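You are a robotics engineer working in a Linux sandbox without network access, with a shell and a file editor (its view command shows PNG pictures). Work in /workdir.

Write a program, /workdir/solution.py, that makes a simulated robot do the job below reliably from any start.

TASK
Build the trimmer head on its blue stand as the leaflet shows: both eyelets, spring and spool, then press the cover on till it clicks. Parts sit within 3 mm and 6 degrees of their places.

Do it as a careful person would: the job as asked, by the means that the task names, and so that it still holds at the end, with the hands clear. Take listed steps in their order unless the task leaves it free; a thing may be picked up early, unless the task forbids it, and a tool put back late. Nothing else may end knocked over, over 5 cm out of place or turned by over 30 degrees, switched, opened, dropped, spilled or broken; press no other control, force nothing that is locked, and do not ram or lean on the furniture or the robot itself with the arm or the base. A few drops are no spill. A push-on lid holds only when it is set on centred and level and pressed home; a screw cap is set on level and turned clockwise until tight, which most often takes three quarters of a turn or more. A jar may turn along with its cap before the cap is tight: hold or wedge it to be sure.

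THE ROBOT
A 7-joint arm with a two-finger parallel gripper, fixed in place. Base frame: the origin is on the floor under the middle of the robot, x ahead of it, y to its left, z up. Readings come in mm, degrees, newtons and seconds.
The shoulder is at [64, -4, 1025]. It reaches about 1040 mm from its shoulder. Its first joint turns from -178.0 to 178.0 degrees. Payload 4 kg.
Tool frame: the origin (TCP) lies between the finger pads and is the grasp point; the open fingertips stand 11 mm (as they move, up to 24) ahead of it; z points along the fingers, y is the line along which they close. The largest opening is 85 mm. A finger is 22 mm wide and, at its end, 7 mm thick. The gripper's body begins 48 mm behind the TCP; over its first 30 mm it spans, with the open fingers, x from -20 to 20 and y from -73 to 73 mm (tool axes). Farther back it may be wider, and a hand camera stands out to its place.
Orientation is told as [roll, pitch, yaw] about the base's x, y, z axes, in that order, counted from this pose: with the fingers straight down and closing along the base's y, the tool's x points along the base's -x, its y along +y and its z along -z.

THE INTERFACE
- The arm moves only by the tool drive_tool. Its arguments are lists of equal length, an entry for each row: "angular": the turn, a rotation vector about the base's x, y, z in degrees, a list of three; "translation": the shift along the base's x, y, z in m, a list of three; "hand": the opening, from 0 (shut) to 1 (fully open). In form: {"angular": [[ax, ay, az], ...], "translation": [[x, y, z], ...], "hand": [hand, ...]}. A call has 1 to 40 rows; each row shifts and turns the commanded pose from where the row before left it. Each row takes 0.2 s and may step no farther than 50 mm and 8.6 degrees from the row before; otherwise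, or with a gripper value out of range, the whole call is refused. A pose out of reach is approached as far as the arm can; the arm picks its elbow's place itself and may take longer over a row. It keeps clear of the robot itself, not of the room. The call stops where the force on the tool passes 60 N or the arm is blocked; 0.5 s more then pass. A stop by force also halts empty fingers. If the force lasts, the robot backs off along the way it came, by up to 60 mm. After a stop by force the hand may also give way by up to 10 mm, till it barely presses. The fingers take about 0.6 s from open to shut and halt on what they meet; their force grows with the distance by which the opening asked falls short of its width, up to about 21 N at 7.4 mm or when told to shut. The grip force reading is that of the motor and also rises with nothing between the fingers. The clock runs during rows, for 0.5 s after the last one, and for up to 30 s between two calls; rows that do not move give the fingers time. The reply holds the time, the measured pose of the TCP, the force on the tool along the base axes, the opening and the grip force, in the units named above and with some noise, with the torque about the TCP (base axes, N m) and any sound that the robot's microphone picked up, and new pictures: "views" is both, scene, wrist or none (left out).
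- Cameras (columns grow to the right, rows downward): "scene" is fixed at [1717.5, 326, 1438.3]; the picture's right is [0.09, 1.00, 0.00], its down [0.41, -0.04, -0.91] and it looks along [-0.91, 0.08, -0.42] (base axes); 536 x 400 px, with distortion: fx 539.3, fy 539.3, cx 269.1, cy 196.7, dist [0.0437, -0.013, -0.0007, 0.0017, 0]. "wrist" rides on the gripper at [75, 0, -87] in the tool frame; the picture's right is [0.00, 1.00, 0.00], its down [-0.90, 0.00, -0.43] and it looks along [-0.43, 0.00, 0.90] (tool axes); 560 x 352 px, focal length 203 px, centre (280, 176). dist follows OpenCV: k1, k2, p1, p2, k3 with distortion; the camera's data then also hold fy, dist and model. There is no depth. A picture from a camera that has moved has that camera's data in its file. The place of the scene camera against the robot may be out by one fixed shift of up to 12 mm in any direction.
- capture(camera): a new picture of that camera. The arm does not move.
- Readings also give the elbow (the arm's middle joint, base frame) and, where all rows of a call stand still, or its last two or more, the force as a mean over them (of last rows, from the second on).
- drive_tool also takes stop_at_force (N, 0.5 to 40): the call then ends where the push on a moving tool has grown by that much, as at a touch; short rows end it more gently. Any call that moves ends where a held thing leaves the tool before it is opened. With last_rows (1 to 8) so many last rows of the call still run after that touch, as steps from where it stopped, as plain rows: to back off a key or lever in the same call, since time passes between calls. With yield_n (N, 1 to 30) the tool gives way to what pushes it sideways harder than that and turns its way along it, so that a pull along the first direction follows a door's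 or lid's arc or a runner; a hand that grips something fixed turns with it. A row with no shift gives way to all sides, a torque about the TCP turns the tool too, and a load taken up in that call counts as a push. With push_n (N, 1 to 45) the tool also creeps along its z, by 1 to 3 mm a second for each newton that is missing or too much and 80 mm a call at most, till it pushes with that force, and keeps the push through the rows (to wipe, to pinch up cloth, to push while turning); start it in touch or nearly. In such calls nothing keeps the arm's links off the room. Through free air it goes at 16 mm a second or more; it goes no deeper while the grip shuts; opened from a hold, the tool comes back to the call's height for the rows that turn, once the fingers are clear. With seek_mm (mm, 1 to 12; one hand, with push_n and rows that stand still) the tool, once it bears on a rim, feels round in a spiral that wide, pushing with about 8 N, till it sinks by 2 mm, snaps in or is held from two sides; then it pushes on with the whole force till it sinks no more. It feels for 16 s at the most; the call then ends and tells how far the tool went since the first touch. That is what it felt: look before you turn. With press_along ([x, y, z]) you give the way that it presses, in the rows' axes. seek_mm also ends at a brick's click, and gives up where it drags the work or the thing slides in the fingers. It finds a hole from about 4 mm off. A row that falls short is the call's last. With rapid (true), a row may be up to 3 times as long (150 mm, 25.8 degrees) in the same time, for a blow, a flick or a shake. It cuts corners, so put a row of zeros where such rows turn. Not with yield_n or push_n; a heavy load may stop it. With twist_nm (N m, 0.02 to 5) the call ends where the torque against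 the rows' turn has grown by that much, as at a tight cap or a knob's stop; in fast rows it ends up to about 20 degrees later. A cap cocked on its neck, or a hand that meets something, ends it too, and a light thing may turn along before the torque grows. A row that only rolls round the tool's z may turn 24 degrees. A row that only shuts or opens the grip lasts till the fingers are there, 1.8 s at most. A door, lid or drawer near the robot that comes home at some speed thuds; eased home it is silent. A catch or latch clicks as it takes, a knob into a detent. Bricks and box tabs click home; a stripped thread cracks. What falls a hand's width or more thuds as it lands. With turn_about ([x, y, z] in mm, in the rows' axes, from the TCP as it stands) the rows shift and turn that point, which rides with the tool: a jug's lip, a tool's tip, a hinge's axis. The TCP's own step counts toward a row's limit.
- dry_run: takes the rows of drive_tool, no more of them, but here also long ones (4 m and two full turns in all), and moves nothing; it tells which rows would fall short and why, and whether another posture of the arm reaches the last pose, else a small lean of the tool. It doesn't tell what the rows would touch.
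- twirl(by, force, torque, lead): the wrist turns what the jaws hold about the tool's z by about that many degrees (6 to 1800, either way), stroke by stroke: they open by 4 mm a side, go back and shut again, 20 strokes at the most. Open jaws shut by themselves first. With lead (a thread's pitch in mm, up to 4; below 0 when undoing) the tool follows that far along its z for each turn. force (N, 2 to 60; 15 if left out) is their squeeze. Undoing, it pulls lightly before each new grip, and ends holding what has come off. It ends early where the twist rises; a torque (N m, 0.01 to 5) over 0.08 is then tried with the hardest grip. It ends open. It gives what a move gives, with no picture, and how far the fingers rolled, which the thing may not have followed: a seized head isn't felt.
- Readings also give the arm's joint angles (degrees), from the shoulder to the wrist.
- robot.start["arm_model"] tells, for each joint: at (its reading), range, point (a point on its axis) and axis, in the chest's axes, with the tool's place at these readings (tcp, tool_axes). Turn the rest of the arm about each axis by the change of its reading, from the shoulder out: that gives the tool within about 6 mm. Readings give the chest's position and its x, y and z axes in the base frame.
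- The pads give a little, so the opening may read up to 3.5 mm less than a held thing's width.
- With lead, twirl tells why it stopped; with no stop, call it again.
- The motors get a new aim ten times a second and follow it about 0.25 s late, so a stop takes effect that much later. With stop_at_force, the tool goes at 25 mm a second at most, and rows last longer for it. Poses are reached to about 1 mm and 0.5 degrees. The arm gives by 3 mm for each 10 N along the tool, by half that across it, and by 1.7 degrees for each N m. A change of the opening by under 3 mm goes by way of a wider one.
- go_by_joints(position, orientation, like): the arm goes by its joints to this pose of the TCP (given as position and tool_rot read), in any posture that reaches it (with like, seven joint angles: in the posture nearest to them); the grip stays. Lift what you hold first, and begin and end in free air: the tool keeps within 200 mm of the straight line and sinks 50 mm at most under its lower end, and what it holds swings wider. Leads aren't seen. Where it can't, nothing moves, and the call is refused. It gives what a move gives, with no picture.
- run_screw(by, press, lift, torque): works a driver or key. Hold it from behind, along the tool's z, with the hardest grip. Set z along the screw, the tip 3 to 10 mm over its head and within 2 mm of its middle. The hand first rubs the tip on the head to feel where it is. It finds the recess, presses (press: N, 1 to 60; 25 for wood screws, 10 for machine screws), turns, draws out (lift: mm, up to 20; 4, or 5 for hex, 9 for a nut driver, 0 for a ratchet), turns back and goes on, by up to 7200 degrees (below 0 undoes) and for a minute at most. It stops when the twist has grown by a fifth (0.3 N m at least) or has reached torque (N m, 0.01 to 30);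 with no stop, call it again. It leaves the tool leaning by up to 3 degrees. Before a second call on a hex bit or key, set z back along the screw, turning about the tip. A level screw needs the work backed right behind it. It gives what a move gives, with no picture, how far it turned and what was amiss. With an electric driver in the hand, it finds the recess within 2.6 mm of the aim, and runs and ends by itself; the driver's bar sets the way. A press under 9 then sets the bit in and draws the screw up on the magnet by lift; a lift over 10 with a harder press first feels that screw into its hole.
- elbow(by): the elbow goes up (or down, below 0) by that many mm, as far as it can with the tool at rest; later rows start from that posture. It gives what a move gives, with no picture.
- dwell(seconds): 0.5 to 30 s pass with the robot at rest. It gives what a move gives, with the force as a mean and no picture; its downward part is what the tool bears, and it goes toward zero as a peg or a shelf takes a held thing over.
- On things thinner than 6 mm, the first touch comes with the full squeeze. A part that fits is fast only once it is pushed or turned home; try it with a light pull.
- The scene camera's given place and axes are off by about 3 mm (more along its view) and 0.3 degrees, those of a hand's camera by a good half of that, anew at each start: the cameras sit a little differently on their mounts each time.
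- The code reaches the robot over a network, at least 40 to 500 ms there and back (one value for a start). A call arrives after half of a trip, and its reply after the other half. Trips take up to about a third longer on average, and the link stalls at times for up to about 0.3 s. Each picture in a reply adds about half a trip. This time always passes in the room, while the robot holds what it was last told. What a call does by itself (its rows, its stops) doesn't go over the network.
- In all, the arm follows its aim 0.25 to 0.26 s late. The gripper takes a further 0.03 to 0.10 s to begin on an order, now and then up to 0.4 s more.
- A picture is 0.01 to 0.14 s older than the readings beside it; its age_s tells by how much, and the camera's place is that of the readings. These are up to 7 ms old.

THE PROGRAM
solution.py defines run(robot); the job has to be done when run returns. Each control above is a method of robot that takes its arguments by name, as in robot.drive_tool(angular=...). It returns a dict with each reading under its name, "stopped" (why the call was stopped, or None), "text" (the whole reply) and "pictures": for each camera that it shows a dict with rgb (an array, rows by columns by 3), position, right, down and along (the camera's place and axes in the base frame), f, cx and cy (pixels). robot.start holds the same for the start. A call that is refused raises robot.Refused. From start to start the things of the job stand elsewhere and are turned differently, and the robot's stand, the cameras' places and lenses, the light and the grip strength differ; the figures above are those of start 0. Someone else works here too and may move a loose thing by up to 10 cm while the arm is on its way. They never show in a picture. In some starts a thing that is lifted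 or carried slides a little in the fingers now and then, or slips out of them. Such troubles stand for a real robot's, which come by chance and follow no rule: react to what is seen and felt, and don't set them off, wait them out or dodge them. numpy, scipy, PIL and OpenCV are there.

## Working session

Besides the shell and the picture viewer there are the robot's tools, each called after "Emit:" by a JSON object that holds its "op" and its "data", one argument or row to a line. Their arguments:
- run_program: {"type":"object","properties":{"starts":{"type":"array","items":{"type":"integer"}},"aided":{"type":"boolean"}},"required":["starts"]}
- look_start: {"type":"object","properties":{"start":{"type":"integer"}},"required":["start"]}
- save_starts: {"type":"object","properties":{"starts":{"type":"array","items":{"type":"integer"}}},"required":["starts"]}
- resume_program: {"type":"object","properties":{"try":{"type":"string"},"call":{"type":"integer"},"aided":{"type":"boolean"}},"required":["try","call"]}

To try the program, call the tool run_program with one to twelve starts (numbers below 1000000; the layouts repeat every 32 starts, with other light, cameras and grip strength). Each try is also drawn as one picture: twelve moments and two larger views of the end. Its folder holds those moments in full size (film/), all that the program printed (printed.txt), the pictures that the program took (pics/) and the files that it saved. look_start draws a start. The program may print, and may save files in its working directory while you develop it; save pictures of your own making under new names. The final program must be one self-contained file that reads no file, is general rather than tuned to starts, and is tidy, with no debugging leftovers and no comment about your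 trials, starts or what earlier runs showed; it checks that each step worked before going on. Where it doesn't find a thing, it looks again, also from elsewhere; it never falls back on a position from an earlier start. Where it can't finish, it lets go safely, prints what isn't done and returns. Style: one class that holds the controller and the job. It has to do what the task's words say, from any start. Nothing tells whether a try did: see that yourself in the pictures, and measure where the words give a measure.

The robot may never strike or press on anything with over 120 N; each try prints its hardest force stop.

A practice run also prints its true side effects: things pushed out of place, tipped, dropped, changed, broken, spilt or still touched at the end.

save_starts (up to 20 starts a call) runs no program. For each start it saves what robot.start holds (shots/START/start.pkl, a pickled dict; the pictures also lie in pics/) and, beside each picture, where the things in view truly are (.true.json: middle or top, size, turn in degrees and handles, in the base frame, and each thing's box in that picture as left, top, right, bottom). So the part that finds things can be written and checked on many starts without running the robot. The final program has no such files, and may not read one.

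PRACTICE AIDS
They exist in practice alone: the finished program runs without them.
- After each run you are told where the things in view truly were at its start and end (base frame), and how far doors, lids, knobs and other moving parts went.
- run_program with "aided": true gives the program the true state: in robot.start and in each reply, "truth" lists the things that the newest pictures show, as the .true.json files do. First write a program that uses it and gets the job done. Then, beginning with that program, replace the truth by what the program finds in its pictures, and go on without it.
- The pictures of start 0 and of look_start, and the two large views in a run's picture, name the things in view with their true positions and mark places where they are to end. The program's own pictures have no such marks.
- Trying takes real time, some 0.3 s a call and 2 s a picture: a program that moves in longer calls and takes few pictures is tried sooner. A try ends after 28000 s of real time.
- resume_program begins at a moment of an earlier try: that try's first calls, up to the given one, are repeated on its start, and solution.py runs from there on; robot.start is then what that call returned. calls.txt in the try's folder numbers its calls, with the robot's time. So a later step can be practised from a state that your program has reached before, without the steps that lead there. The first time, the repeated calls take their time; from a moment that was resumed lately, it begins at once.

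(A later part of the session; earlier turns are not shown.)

```bash
cd /workdir; ls src old; cat build.sh; wc -l src/*.py; cat src/a_head.py src/b_geom.py src/c_motion.py
```

```text
old:
solution_035.py
src1
src2
src3
src4
src5
src6
src7
src8

src:
a_head.py
b_geom.py
c_motion.py
d_vision.py
dev.py
e_models.py
exp1.py
exp2.py
exp3.py
exp4.py
exp5.py
exp6.py
exp7.py
exp8.py
f_find.py
g_plan.py
h_handle.py
i_job.py
run.py
#!/bin/sh
cd /workdir; cat src/[a-k]_*.py "$@" > solution.py
   140 src/a_head.py
    76 src/b_geom.py
   118 src/c_motion.py
   196 src/d_vision.py
    98 src/dev.py
   113 src/e_models.py
    74 src/exp1.py
    22 src/exp2.py
    25 src/exp3.py
    24 src/exp4.py
    14 src/exp5.py
     9 src/exp6.py
    21 src/exp7.py
    14 src/exp8.py
   331 src/f_find.py
   130 src/g_plan.py
   395 src/h_handle.py
   112 src/i_job.py
     4 src/run.py
  1916 total
"""Builds the trimmer head on its stand: both eyelets, spring, spool, then the cover.

Lengths are in mm and angles in degrees; a pose is a 4 x 4 matrix in the base frame.
Things are found by laying edge models over pictures from the wrist camera.
"""
import re
from itertools import product
from types import SimpleNamespace

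import cv2
import numpy as np
from scipy.spatial.transform import Rotation

UP = np.array([0.0, 0.0, 1.0])

# The arm and its hand.
HAND_DOWN = np.diag([-1.0, 1.0, -1.0])
CAMERA_IN_TOOL = np.array([75.0, 0.0, -87.0])
FULL_OPENING, PAD_HALF = 85.0, 11.0
UPPER_ARM, FOREARM, HAND_LENGTH, WRIST_REACH = 420.8, 314.4, 309.5, 729.0
NEAREST, FARTHEST, SPARE, PUSH_GIVE = 310.0, 920.0, 4.0, 11.0

# Housing: origin in the middle of its rim, eyelet slots on x, cover notches on y.
RIM_HEIGHT, RIM_INNER, RIM_OUTER, HOUSING_DEPTH = 82.0, 50.0, 54.0, 37.0
SLOT_HALF, SLOT_DEPTH, POST_END, NOTCH_ANGLE = 6.6, 18.0, 13.0, 76.4
SLOT_RADIUS, SHAFT_RADIUS, SHAFT_TOP = 52.0, 6.0, 11.0
BASE_SIZE = np.array([150.0, 120.0, 10.0])

# The loose parts have their origin in the middle of their top.
EYELET_SIZE, WEB_SIZE = np.array([10.0, 20.0, 18.0]), np.array([5.0, 12.0])
SPRING_RADIUS, SPRING_HEIGHT, WIRE = 10.7, 22.0, 1.5
SPRING_SIZE = np.array([2 * SPRING_RADIUS, 2 * SPRING_RADIUS, SPRING_HEIGHT])
KNOB_RADIUS, FLANGE_RADIUS, FLANGE_DROP, SPOOL_HEIGHT = 20.0, 42.0, 28.4, 61.0
HOLE_RADIUS, COLLAR_RADIUS, DISC_RADIUS, DISC_DROP = 22.9, 28.0, 55.1, 17.8
COVER_HEIGHT, TAB_RADIUS, TAB_HALF, COLLAR_FLATS = 36.0, 54.0, 11, range(15, 360, 30)
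SPOOL_SEAT, COVER_SEAT = 28.5, 21.0
DRUM_HALF, FLANGE_THICKNESS, BORE_RADIUS, TAB_LENGTH, LYING_TILT = 16.3, 3.0, 12.0, 15.0, 122.0

# The leaflet leans back from its foot, which lies along its x.
BOARD_HALF, BOARD_HEIGHT, BOARD_LEAN, BOARD_DEPTH, PROP_HALF = 210.0, 265.0, 153.0, 193.0, 135.0

# Other things on the bench are low; a part is lifted over them before it is carried.
TRAY_HEIGHT, CLUTTER_HEIGHT, LIFT, HOVER, RETREAT = 11.5, 26.0, 38.0, 24.0, 55.0

# A small part that lies is taken at the first slant and stands up at the second.
LYING_SLANT, STANDING_SLANT = 50, -28


class TrimmerBuilder:
    """Holds the arm's controller, the vision and the job."""

    def __init__(self, robot):
        self.robot = robot
        self.reading = robot.start
        joints = np.array(robot.start["arm_model"]["point"])
        self.shoulder = robot.start["chest position"] + np.append(joints[0, :2], joints[1, 2])
        self.opening = FULL_OPENING
        self.camera_fix = np.zeros(6)
        self.hand_shapes = {}
        self.bench = self.board = self.held = self.in_hand = None
        self.sync_aim()
        self.far_views, self.near_views, self.surveys, self.blocked = [], [], 0, []
        self.slid = np.zeros(3)
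        self.picked_at, self.latched, self.slot_side = None, False, self.bearing(0)

        self.housing = self.part(
            "housing", self.housing_edges, "red", [(RIM_OUTER, 0), (RIM_OUTER, -HOUSING_DEPTH)],
            stances=[self.pose(yaw=yaw) for yaw in sorted(range(-90, 90, 6), key=abs)],
            freedom=[3, 3, 5, 0, 0, 4])
        self.shaft = self.part("shaft", None, "red", [(SHAFT_RADIUS, 0)],
                               width=2 * SHAFT_RADIUS, grip=20)
        self.eyelet = self.part(
            "eyelet", self.eyelet_edges, "shiny", [(11.2, 0), (11.2, -EYELET_SIZE[2])],
            stances=[self.pose(yaw=yaw) for yaw in range(0, 180, 10)],
            tumbles=self.tumbles(EYELET_SIZE, 0) + self.tumbles(EYELET_SIZE, 90),
            freedom=[2, 2, 2, 0, 0, 5], width=EYELET_SIZE[0], grip=11,
            seats=[self.pose((side * SLOT_RADIUS, 0, 0)) for side in (1, -1)],
            turns=(0, 180), entry=SLOT_DEPTH, caught=SLOT_DEPTH - 1, slack=8,
            nudges=[self.pose((x, y, 0)) for x, y in
                    ((0, 0), (0, 1), (0, -1), (0.8, 0), (-0.8, 0), (0, 2.2), (0, -2.2))])
        around = [self.pose()] + [self.pose(self.bearing(a) * 2.5) for a in (0, 180, 90, 270)]
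        self.spring = self.part(
            "spring", self.spring_edges, "shiny",
            [(SPRING_RADIUS, 0), (SPRING_RADIUS, -SPRING_HEIGHT)],
            stances=[self.pose()], tumbles=self.tumbles(SPRING_SIZE, 0),
            freedom=[2, 2, 0, 0, 0, 0], width=2 * SPRING_RADIUS, grip=16,
            seats=[self.pose(UP * (SPRING_HEIGHT - HOUSING_DEPTH))],
            turns=range(0, 360, 15), entry=HOUSING_DEPTH + SHAFT_TOP, caught=40, slack=12,
            nudges=around)
        self.spool = self.part(
            "spool", self.spool_edges, "pale",
            [(KNOB_RADIUS + 1.5, 0), (FLANGE_RADIUS, -FLANGE_DROP), (FLANGE_RADIUS, -SPOOL_HEIGHT)],
            stances=self.leans(FLANGE_DROP), usual=1, freedom=[3, 3, 4, 5, 5, 0],
            width=2 * KNOB_RADIUS + 2, grip=23, seats=[self.pose(UP * SPOOL_SEAT)],
            turns=range(0, 360, 15), entry=SPOOL_HEIGHT + SHAFT_TOP - SPOOL_SEAT,
            caught=15, slack=15, nudges=around)
        self.cover = self.part(
            "cover", self.cover_edges, "yellow",
            [(COLLAR_RADIUS, 0), (DISC_RADIUS, 3 - DISC_DROP), (DISC_RADIUS, -COVER_HEIGHT)],
            stances=self.leans(DISC_DROP), usual=1, freedom=[3, 3, 6, 6, 6, 0],
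            width=2 * COLLAR_RADIUS + 1, grip=14, seats=[self.pose(UP * COVER_SEAT)],
            turns=(0, 180), entry=SPOOL_SEAT, caught=13, slack=4,
            nudges=[self.pose(yaw=yaw) for yaw in (0, 0, 3, -3)]
            + [self.pose(self.bearing(way) * 1.5) for way in (0, 180, 90, 270)])

        # A dropped spool may lie on its side, a dropped cover on its collar. These have their
        # origin in the middle of the drum and of the disc.
        self.spool.overturned = self.part(
            "spool", self.lying_spool_edges, "orange", [(48, 46), (48, -38)],
            stances=[self.pose(yaw=yaw) @ self.pose(axes=self.turned([0, tilt - LYING_TILT, 0]))
                     for tilt in (180, 125, 92, 108, 138, 152, 166)
                     for yaw in range(0, 360, 12 if tilt < 180 else 360)],
            usual=61, freedom=[4, 4, 4, 6, 6, 6], width=2 * DRUM_HALF, grip=17,
            seats=[self.pose(UP * 20)], holds=self.drum_holds(),
            up=self.turned([0, LYING_TILT, 0]) @ UP, falls_from=42)
        self.cover.overturned = self.part(
            "cover", self.upturned_cover_edges, "yellow",
            [(DISC_RADIUS, TAB_LENGTH), (DISC_RADIUS, TAB_LENGTH - COVER_HEIGHT)],
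            stances=self.leans(0), usual=1, freedom=[3, 3, 6, 6, 6, 0],
            width=DISC_RADIUS - HOLE_RADIUS, grip=25, seats=[self.pose(UP * 15)],
            holds=self.disc_holds(), up=-UP, falls_from=60)

    @staticmethod
    def part(name, edges, tint, rings, usual=None, **traits):
        """What is known of a part.

        rings: radii and heights of circles that enclose it.
        stances: poses that look different; a first guess tries only the `usual` first ones.
        tumbles: further stances, which a small part may have once it has been dropped.
        freedom: how far a first guess may be off. width, grip: how wide and deep it is held.
        turns: the turns at which it fits. entry: how far over its seat it begins to engage.
        caught: how far over its seat it is surely guided. slack: where it may be let go.
        nudges: where to try it, one after the other.
        holds: where the tool can take it overturned. up: the way that should point up.
        falls_from: a tilt from which it falls upright.
        """
        return SimpleNamespace(name=name, edges=edges, tint=tint, rings=rings, usual=usual,
                               radius=rings[-1][0], height=-rings[-1][1], small=rings[-1][0] < 20,
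                               pose=None, mounted=False, handled=False, dropped=False,
                               overturned=None, views=[], ruled_out=[], **traits)

    # -------------------------------------------------------------- geometry

    @staticmethod
    def turned(vector):
        """Rotation matrix of a rotation vector."""
        return Rotation.from_rotvec(np.asarray(vector, float), degrees=True).as_matrix()

    @staticmethod
    def turn_between(start, end):
        return Rotation.from_matrix(end[:3, :3] @ start[:3, :3].T).as_rotvec(degrees=True)

    @classmethod
    def pose(cls, position=(0, 0, 0), yaw=0.0, axes=None):
        pose = np.eye(4)
        pose[:3, :3] = cls.turned(UP * yaw) if axes is None else axes
        pose[:3, 3] = position
        return pose

    @classmethod
    def raised(cls, pose, by):
        return cls.pose(UP * by) @ pose

    @classmethod
    def swung(cls, pivot, turn):
        """The motion that turns things about a point."""
        return cls.pose(pivot, axes=cls.turned(turn)) @ cls.pose(-pivot)

    @classmethod
    def leans(cls, drop):
        """Poses that lean every way about a point that far below the origin, upright first."""
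        return [cls.swung(-UP * drop, cls.bearing(360 * way / count) * lean)
                for lean, count in ((0, 1), (8, 6), (16, 12), (24, 16), (32, 16))
                for way in range(count)]

    @classmethod
    def tumbles(cls, size, roll):
        """Poses of a box that has fallen on its x side or, rolled by 90, on its y side."""
        middle = -UP * size[2] / 2
        fallen = cls.swung(middle, [0, 90, 0]) @ cls.pose(yaw=roll)
        fallen = cls.raised(fallen, (size[roll // 90] - size[2]) / 2)
        return [cls.pose(yaw=yaw) @ fallen for yaw in range(0, 180, 10)]

    @staticmethod
    def apply(pose, points):
        return np.asarray(points, float) @ pose[:3, :3].T + pose[:3, 3]

    @staticmethod
    def heading(vector):
        return float(np.degrees(np.arctan2(vector[1], vector[0])))

    @staticmethod
    def bearing(angle):
        return np.array([np.cos(np.radians(angle)), np.sin(np.radians(angle)), 0.0])

    @staticmethod
    def wrapped(angle, period=360.0):
        return (angle + period / 2) % period - period / 2

    @staticmethod
    def tilt(axis):
        return float(np.degrees(np.arctan2(np.hypot(axis[0], axis[1]), axis[2])))

    @staticmethod
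    def apart(one, other):
        """Distance between two points as seen from above."""
        return np.linalg.norm((np.asarray(one) - other)[..., :2], axis=-1)

    @staticmethod
    def lattice(half, step, heights=(0.0,)):
        """Points of a square grid round the origin."""
        ticks = np.arange(-(half // step), half // step + 1) * float(step)
        return np.stack(np.meshgrid(ticks, ticks, heights, indexing="ij"), -1).reshape(-1, 3)

    def azimuth(self, point):
        return self.heading(point - self.shoulder)

    # ---------------------------------------------------------------- motion

    @property
    def tool(self):
        axes = Rotation.from_euler("xyz", self.reading["tool_rot"], degrees=True).as_matrix()
        return self.pose(self.reading["position"], axes=axes @ HAND_DOWN)

    @property
    def width(self):
        return float(self.reading["gripper_width"])

    def station(self, tool, last_joint=0.0):
        """A tool pose as position, yaw and lean; the yaw counts the last joint's whole turns."""
        lean = self.bearing(self.heading(tool[:3, 2]) - 90) * self.tilt(-tool[:3, 2])
        yaw = self.heading(self.turned(-lean) @ -tool[:3, 0])
        near = self.azimuth(tool[:3, 3]) - 180 + last_joint
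        return np.concatenate([tool[:3, 3], [near + self.wrapped(yaw - near)], lean])

    def tool_at(self, station):
        return self.pose(station[:3], axes=self.turned(station[4:])
                         @ self.turned(UP * station[3]) @ HAND_DOWN)

    def leaning(self, point, yaw, lean):
        """The hand at a point, turned by yaw, its fingers leant away from the shoulder."""
        return self.tool_at(np.r_[point, yaw, self.bearing(self.azimuth(point) - 90) * lean])

    def between(self, start, end, step):
        """Tool poses on the way from one station to another, which bends round the shoulder."""
        ends = np.array([np.r_[self.azimuth(station[:3]), self.apart(station[:3], self.shoulder),
                               station[2:]] for station in (start, end)])
        change = ends[1] - ends[0]
        count = max(np.linalg.norm(change[:3] * [np.radians(ends[:, 1].max()), 1, 1]) / step,
                    (abs(change[3]) + np.linalg.norm(change[4:])) / 8)
        stations = np.linspace(*ends, int(np.ceil(count)) + 1)
        for station in stations:
            station[:2] = (self.shoulder + self.bearing(station[0]) * station[1])[:2]
        return [self.tool_at(station) for station in stations]

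    def sync_aim(self):
        """Takes the measured pose as the commanded one."""
        self.aim = self.station(self.tool, self.reading["joint angles"][6])

    def drive(self, station=None, step=35.0, rest=0, **options):
        """Goes to a station and stands for `rest` rows. False if it was stopped."""
        station = self.aim if station is None else station
        poses = self.between(self.aim, station, step)
        poses += poses[-1:] * max(rest, len(poses) == 1)
        shifts = [((b - a)[:3, 3] / 1000).tolist() for a, b in zip(poses, poses[1:])]
        turns = [self.turn_between(a, b).round(6).tolist() for a, b in zip(poses, poses[1:])]
        for first in range(0, len(shifts), 40):
            rows = slice(first, first + 40)
            self.reading = self.robot.drive_tool(
                angular=turns[rows], translation=shifts[rows],
                hand=[self.opening / FULL_OPENING] * len(shifts[rows]), **options)
            self.listen()
            stopped = self.reading["stopped"] or "out of reach" in self.reading["text"]
            if self.held and self.width < 0.6 * self.held.width:
                self.lose_part()
            if stopped:
                self.sync_aim()
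                return False
        self.aim = station
        return True

    def listen(self):
        """Follows the cover's latch by its sounds: it snaps home and pops off."""
        for sound in re.findall(r"\b(snap|click|pop)\b", self.reading["text"]):
            self.latched = self.spool.mounted and sound != "pop"

    def lose_part(self):
        """Notes where the held part has fallen and opens the empty fingers."""
        part, self.held, self.housing.views = self.held, None, []
        part.pose, part.dropped = self.resting(part, self.tool[:3, 3]), True
        self.sync_aim()
        self.set_opening(FULL_OPENING)
        raise RuntimeError(f"the {part.name} slipped out of the fingers")

    def shift(self, by, turn=(0, 0, 0), **options):
        return self.drive(self.aim + np.r_[by, turn[2], turn[0], turn[1], 0], **options)

    def lower(self, by, force, step=2.5):
        """Goes down gently. False if something pushed back that hard on the way."""
        return self.shift(-UP * by, step=step, stop_at_force=force)

    def settle(self, goal, tolerance=0.4):
        """Nudges the aim till the fingertips are where the goal pose has them, or touch."""
        for _ in range(8):
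            miss = self.apply(goal - self.tool, UP * 30)
            turn = self.turn_between(self.tool, goal)
            if np.linalg.norm(miss * [1, 1, 0.4]) < tolerance and abs(turn).max() < 1 \
                    or np.linalg.norm(self.reading["ft_force"]) > 7:
                return
            self.shift(miss * (1 if np.linalg.norm(miss) > 3 else 0.7),
                       turn * (1 if abs(turn).max() > 2 else 0.5), step=10, rest=2)

    def straighten(self):
        """Brings an elbow that has swung aside back up; else joint 1 may run into its end."""
        if abs(self.reading["joint angles"][2]) < 20:
            return
        for _ in range(10):
            if self.drive(self.overhead(self.aim, self.shoulder[2] + 120)):
                break
        for turn in (0, 20, -20, 40):
            azimuth = float(np.clip(self.azimuth(self.aim[:3]), -15, 45) + turn)
            try:
                self.reading = self.robot.go_by_joints(
                    position=(self.shoulder + self.bearing(azimuth) * 440 + UP * 120).tolist(),
                    orientation=[0, 0, self.wrapped(azimuth - 180)],
                    like=[azimuth, 20, 0, 70, 0, 90, 0])
            except self.robot.Refused:
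                continue
            self.sync_aim()
            return

    def set_opening(self, opening):
        self.opening = float(np.clip(opening, 0.0, FULL_OPENING))
        self.drive(rest=2)
```

```bash
cd /workdir; cat src/d_vision.py src/e_models.py
```

```text
    # -------------------------------------------------------------- pictures

    def snap(self, with_load=False):
        """A wrist picture of the resting arm; what it holds is masked out unless asked for."""
        self.drive(rest=2, views="wrist")
        view = self.view_of(self.reading["pictures"]["wrist"], self.tool, self.width)
        if self.held and not with_load:
            return self.without(view, self.hull(self.held, self.tool @ self.in_hand))
        return view

    def view_of(self, picture, tool, width):
        axes = np.stack([picture["right"], picture["down"], picture["along"]], 1)
        image = cv2.GaussianBlur(picture["rgb"].astype(np.float32), (0, 0), 0.6)
        view = SimpleNamespace(
            image=image, tints=self.tints_of(image), grain=self.grain_of(image),
            camera=self.pose(picture["position"], axes=Rotation.from_matrix(axes).as_matrix()),
            focal=picture["f"], centre=np.array([picture["cx"], picture["cy"]]) - 0.5,
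            clear=np.zeros(image.shape[:2], np.uint8))
        view.clear[2:300, 2:-2] = 1
        view.tints["edge"] = np.linalg.norm(view.grain, axis=2)
        for corners in self.finger_hulls(width):
            view = self.without(view, self.apply(tool, corners))
        return view

    def without(self, view, corners):
        """The view, with the convex body that has these corners masked out."""
        hull = cv2.convexHull(np.round(self.project(view, corners)).astype(np.int32))
        clear = cv2.fillConvexPoly(view.clear.copy(), hull, 0)
        return SimpleNamespace(**{**vars(view), "clear": cv2.polylines(clear, [hull], True, 0, 2)})

    @staticmethod
    def tints_of(image):
        """How red, orange, yellow, blue, pale and shiny each pixel is, from 0 to 1."""
        red, green, blue = np.moveaxis(image, 2, 0)
        level, pale = image.max(2) + 15, image.min(2) / 255
        tints = {"red": (red - np.maximum(green, blue)) / level * 4 - 0.6,
                 "yellow": (np.minimum(red, green) - blue) / level * 4 - 0.4,
                 "blue": (blue - red) / level * 4 - 0.2,
                 "pale": pale,
                 "shiny": cv2.morphologyEx(pale, cv2.MORPH_TOPHAT, np.ones((15, 15))) * 2}
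        tints["orange"] = np.minimum(tints["red"], tints["yellow"] * 2)
        return {name: np.clip(tint, 0, 1) for name, tint in tints.items()}

    @staticmethod
    def grain_of(image):
        """Direction of the edges at each pixel, as a doubled-angle vector of length 0 to 1."""
        across, down = (cv2.Scharr(image, -1, *order) / 32 for order in ((1, 0), (0, 1)))
        parts = [across ** 2 - down ** 2, 2 * across * down, across ** 2 + down ** 2]
        tensor = cv2.GaussianBlur(np.stack([part.sum(2) for part in parts], 2), (0, 0), 0.6)
        return tensor[..., :2] / (tensor[..., 2:] + 60)

    def camera_of(self, view, fix=None):
        fix = self.camera_fix if fix is None else fix
        return view.camera @ self.pose(fix[:3], axes=self.turned(fix[3:]))

    def project(self, view, points, fix=None):
        camera = self.camera_of(view, fix)
        local = (np.asarray(points, float) - camera[:3, 3]) @ camera[:3, :3]
        return view.centre + view.focal * local[..., :2] / np.maximum(local[..., 2:], 1.0)

    @staticmethod
    def sample(image, pixels, mode=cv2.INTER_LINEAR):
        flat = pixels.reshape(-1, 2).astype(np.float32)
        sheet = np.pad(flat, ((0, 256 - len(flat) % 256), (0, 0))).reshape(-1, 256, 2)
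        values = cv2.remap(image, sheet, None, mode).reshape(-1, *image.shape[2:])
        return values[:len(flat)].reshape(pixels.shape[:-1] + image.shape[2:])

    def in_clear(self, view, pixels):
        return self.sample(view.clear, pixels, cv2.INTER_NEAREST) > 0

    def tint_at(self, views, tint, points):
        """Mean tint of points over the views that show them, and how many do."""
        total, count = 0.0, 0
        for view in views:
            pixels = self.project(view, points)
            seen = self.in_clear(view, pixels)
            total, count = total + seen * self.sample(view.tints[tint], pixels), count + seen
        return total / np.maximum(count, 1), count

    # -------------------------------------------------------- laying models

    def outline(self, model, pose, view):
        """A model's visible edge points, their pixels and the edges' normals there."""
        points, tangents = model(self.apply(np.linalg.inv(pose), self.camera_of(view)[:3, 3]))
        pixels = self.project(view, self.apply(pose, points))
        along = self.project(view, self.apply(pose, points + 0.1 * tangents)) - pixels
        normals = along[:, ::-1] * [-1, 1] / (np.linalg.norm(along, axis=1)[:, None] + 1e-9)
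        return points, pixels, normals

    @staticmethod
    def doubled(normals):
        return np.stack([normals ** 2 @ [1, -1], 2 * normals.prod(1)], 1)

    def search(self, model, poses, shifts, views):
        """Tries each pose at each shift. Gives the best and how well its edges' directions fit."""
        best = None, -1.0
        for pose in poses:
            total, count, most = np.zeros(len(shifts)), 0, 20
            for view in views:
                points, pixels, normals = self.outline(model, pose, view)
                most = max(most, len(points) // 2)
                if self.in_clear(view, pixels).any():
                    pixels = self.project(view, self.apply(pose, points) + shifts[:, None])
                    seen = self.in_clear(view, pixels)
                    total += ((self.sample(view.grain, pixels) * self.doubled(normals)).sum(2)
                              * seen).sum(1)
                    count = count + seen.sum(1)
            scores = total / np.maximum(count, most)
            if scores.max() > best[1]:
                best = self.pose(shifts[scores.argmax()]) @ pose, scores.max()
        return best

    def find_edges(self, view, pixels, normals, reach):
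        """Offset along each normal of the clearest edge nearby, and its contrast."""
        offsets = np.arange(-reach - 1, reach + 1.01, 0.25)
        across = pixels[:, None] + normals[:, None] * offsets[:, None]
        along = normals[:, None, ::-1] * [0.8, -0.8]
        profile = sum(self.sample(view.image, across + k * along, cv2.INTER_CUBIC)
                      for k in (-1, 0, 1)) / 3
        slope = np.linalg.norm(profile[:, 4:] - profile[:, :-4], axis=2)
        before, middle, after = slope[:, :-2], slope[:, 1:-1], slope[:, 2:]
        offsets = offsets[3:-3]
        merit = middle * ((middle >= before) & (middle > after)) \
            * np.exp(-0.5 * (offsets / reach) ** 2)
        best = np.arange(len(pixels)), merit.argmax(1)
        bend = before[best] - 2 * middle[best] + after[best] - 1e-6
        fine = 0.125 * np.clip((before[best] - after[best]) / bend, -1, 1)
        return offsets[best[1]] + fine, middle[best] * (merit[best] > 0)

    def match(self, model, pose, view, reach):
        """Pairs the visible edge points of a model with edges in a picture."""
        points, pixels, normals = self.outline(model, pose, view)
        offsets, contrast = self.find_edges(view, pixels, normals, reach)
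        seen = self.in_clear(view, pixels)
        return SimpleNamespace(view=view, points=points[seen], normals=normals[seen],
                               pixels=(pixels + normals * offsets[:, None])[seen],
                               found=contrast[seen] > 3.0)

    def fit(self, model, pose, views, freedom, reaches=(4, 3, 2, 1.5), apparent=None):
        """Moves a model's edges onto those in the pictures.

        `freedom` is how far the pose may be off along and about its own axes (0: fixed).
        Given the `apparent` pose in each view, it refines the camera's mount too.
        """
        spread = np.r_[freedom, np.array([2, 2, 2, 0.2, 0.2, 0.2]) * bool(apparent)]
        free = np.flatnonzero(spread)
        state = np.concatenate([np.zeros(6), self.camera_fix])

        def moved(state):
            return pose @ self.pose(state[:3], axes=self.turned(state[3:6]))

        def misses(state, matches):
            placed = moved(state)
            return np.concatenate([
                ((self.project(m.view, self.apply(placed, m.points), state[6:]) - m.pixels)
                 * m.normals).sum(1)[m.found] for m in matches])

        for reach in reaches:
            poses, apparent = apparent or [moved(state)] * len(views), None
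            matches = [self.match(model, *pair, reach) for pair in zip(poses, views)]
            for _ in range(4):
                miss = misses(state, matches)
                slopes = np.stack([(misses(state + 1e-3 * np.eye(12)[k], matches) - miss) / 1e-3
                                   for k in free], 1)
                weighted = slopes.T / (1 + (miss / (0.25 * reach)) ** 2)
                prior = 1.0 / spread[free] ** 2
                state[free] -= np.linalg.solve(weighted @ slopes + np.diag(prior),
                                               weighted @ miss + prior * state[free])
            self.camera_fix = state[6:].copy()
        return moved(state)

    def support(self, model, pose, views):
        """How well the edges in the pictures run along a model's, from -1 to 1."""
        scores = []
        for view in views:
            _, pixels, normals = self.outline(model, pose, view)
            along = (self.sample(view.grain, pixels) * self.doubled(normals)).sum(1)
            scores.extend(along[self.in_clear(view, pixels)])
        return sum(scores) / max(len(scores), 30)

    def lies(self, part, pose):
        """Whether this is the pose of a small part that has fallen over."""
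        return part.small and self.tilt(pose[:3, 2]) > 45

    def refit(self, part, pose, views):
        flat = np.r_[2, 2, 2, 5 * abs(pose[2, :3]).round()]
        return self.fit(part.edges, pose, views, flat if self.lies(part, pose) else part.freedom)

    def recognise(self, part, poses, shifts, views):
        """Fits the part from the likeliest of these poses and shifts. None if it is not there."""
        rough = sorted((self.search(part.edges, [pose], shifts, views) for pose in poses),
                       key=lambda guess: -guess[1])
        fits = [self.refit(part, pose, views) for pose, _ in rough[:3]]
        scores = [self.support(part.edges, pose, views) for pose in fits]
        return fits[np.argmax(scores)] if max(scores) > (0.63 if part.small else 0.48) else None
    # -------------------------------------------------- edges of the parts

    @staticmethod
    def line(start, end, count):
        start, end = np.array(start, float), np.array(end, float)
        shares = np.arange(1, count + 1)[:, None] / (count + 1)
        return np.stack([start + shares * (end - start),
                         np.tile((end - start) / np.linalg.norm(end - start), (count, 1))])

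    @staticmethod
    def arc(radius, height, count, first=0.0, last=360.0):
        angle = np.radians(first + (last - first) * (np.arange(count) + 0.5) / count)
        cos, sin, zero = np.cos(angle), np.sin(angle), np.zeros(count)
        return np.stack([np.stack([radius * cos, radius * sin, zero + height], 1),
                         np.stack([-sin, cos, zero], 1)])

    @staticmethod
    def mirrored(quarter):
        quarter = np.concatenate(quarter, 1)
        return np.concatenate([quarter * [x, y, 1] for x in (1, -1) for y in (1, -1)], 1)

    @staticmethod
    def unhidden(edges, eye, solid, depth):
        """The edge points from which the way to the eye does not pass through the solid."""
        way = eye - edges[0]
        way /= np.linalg.norm(way, axis=1)[:, None]
        path = edges[0][:, None] + way[:, None] * np.linspace(1.0, depth, 40)[:, None]
        x, y, z = abs(path[..., 0]), abs(path[..., 1]), path[..., 2]
        return edges[:, ~solid(x, y, z, np.hypot(x, y)).any(1)]

    def housing_edges(self, eye):
        notch = self.bearing(NOTCH_ANGLE)
        long, wide, base = BASE_SIZE / [2, 2, 1] - UP * RIM_HEIGHT
        quarter = [self.line(RIM_INNER * notch, RIM_OUTER * notch, 3),
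                   self.line((RIM_INNER, SLOT_HALF, 0), (RIM_OUTER, SLOT_HALF, 0), 3),
                   self.line((long, 0, base), (long, wide, base), 6),
                   self.line((0, wide, base), (long, wide, base), 7)]
        for radius in (RIM_INNER, RIM_OUTER):
            quarter += [self.arc(radius, 0, 16, 17, NOTCH_ANGLE - 2),
                        self.line((radius, SLOT_HALF, 0), (radius, POST_END, 0), 2),
                        self.arc(radius, -SLOT_DEPTH, 3, NOTCH_ANGLE + 3, 90)]

        def solid(x, y, z, radius):
            wall = (abs(radius - SLOT_RADIUS) < 1.7) & (y > SLOT_HALF) & (x > 12.5) & (z < -0.3)
            bowl = (radius < RIM_OUTER + 2) & (abs(z + 30) < 11)
            return wall | bowl | ((radius < SHAFT_RADIUS + 2) & (z < SHAFT_TOP + 2))
        return self.unhidden(self.mirrored(quarter), eye, solid, 100.0)

    def eyelet_edges(self, eye):
        (thick, long, _), (groove, web) = EYELET_SIZE / 2, WEB_SIZE / 2
        quarter = []
        for z in (0, -EYELET_SIZE[2]):
            quarter += [self.line((thick, -0.5, z), (thick, long, z), 3 if z else 6),
                        self.line((groove, web, z), (groove, long, z), 1 if z else 2),
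                        self.line((groove, long, z), (thick, long, z), 1 if z else 2),
                        self.line((-0.5, web, z), (groove, web, z), 1 if z else 2)]
        quarter.append(self.line((thick, long, 0), (thick, long, -EYELET_SIZE[2]), 3))

        def solid(x, y, z, _radius):
            body = (x < thick) & (y < long) & (z < 0) & (z > -EYELET_SIZE[2])
            return body & ((x > groove) | (y < web))
        return self.unhidden(self.mirrored(quarter), eye, solid, 20.0)

    def spring_edges(self, eye):
        if abs(eye[2]) < 0.8 * self.apart(eye, 0):
            side = self.heading(eye)
            return np.concatenate([self.arc(SPRING_RADIUS, z, 9, side - 65, side + 65)
                                   for z in np.linspace(-1, 1 - SPRING_HEIGHT, 7)], 1)
        edges = np.concatenate([self.arc(SPRING_RADIUS, -WIRE, 48),
                                self.arc(SPRING_RADIUS, 1 - SPRING_HEIGHT, 18)], 1)
        return self.unhidden(edges, eye, lambda x, y, z, radius:
                             (radius < SPRING_RADIUS + 0.5) & (z < -WIRE - 0.1), 25.0)

    def spool_edges(self, eye):
        edges = np.concatenate([self.arc(KNOB_RADIUS, 0, 36),
                                self.arc(FLANGE_RADIUS, -FLANGE_DROP, 72)], 1)
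        return self.unhidden(edges, eye, lambda x, y, z, radius:
                             (radius < KNOB_RADIUS + 3) & (z < -0.1), 50.0)

    def lying_spool_edges(self, eye):
        axes, top = self.turned([0, LYING_TILT, 0]), DRUM_HALF + FLANGE_DROP
        eye = eye @ axes
        edges = [self.arc(FLANGE_RADIUS, side * z, 40)
                 for side in (1, -1) for z in (DRUM_HALF, DRUM_HALF - FLANGE_THICKNESS)]
        edges += [self.arc(BORE_RADIUS, -DRUM_HALF, 20), self.arc(KNOB_RADIUS + 1, top, 30)]
        for side in (82, -82):
            flank = self.bearing(self.heading(eye) + side)
            edges += [self.line(flank * radius + UP * low, flank * radius + UP * high, 8)
                      for radius, low, high in ((KNOB_RADIUS + 1.5, DRUM_HALF, top),
                                                (FLANGE_RADIUS - 2, -DRUM_HALF, DRUM_HALF))]

        def solid(_x, _y, z, radius):
            wound = abs(z) < DRUM_HALF - FLANGE_THICKNESS + 0.1
            drum = (radius < FLANGE_RADIUS - 0.2 - 2.3 * wound) & (abs(z) < DRUM_HALF - 0.1)
            return drum | ((radius < KNOB_RADIUS + 0.5) & (z > 0) & (z < top - 0.1))
        return self.unhidden(np.concatenate(edges, 1), eye, solid, 90.0) @ axes.T

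    def upturned_cover_edges(self, eye):
        edges = np.concatenate([self.arc(DISC_RADIUS, 0, 64), self.arc(HOLE_RADIUS, 0, 48),
                                self.arc(HOLE_RADIUS, TAB_LENGTH - COVER_HEIGHT, 24)], 1)
        return self.unhidden(edges, eye, lambda x, y, z, radius:
                             (radius > HOLE_RADIUS + 0.1) & (z < -0.1), 40.0)

    def cover_edges(self, eye):
        edges = np.concatenate([self.arc(HOLE_RADIUS, 0, 48), self.arc(COLLAR_RADIUS, 0, 24),
                                self.arc(DISC_RADIUS, -DISC_DROP, 90)], 1)
        return self.unhidden(edges, eye, lambda x, y, z, radius:
                             (radius < COLLAR_RADIUS + 3) & (z < -0.1), 40.0)

    def board_edges(self, _eye):
        foot, top = np.array([BOARD_HALF, 0, 0]), np.array([BOARD_HALF, BOARD_LEAN, BOARD_HEIGHT])
        corners = [foot, top, top * [-1, 1, 1], -foot]
        return np.concatenate([self.line(corners[k - 1], corners[k], 25) for k in range(4)], 1)
```

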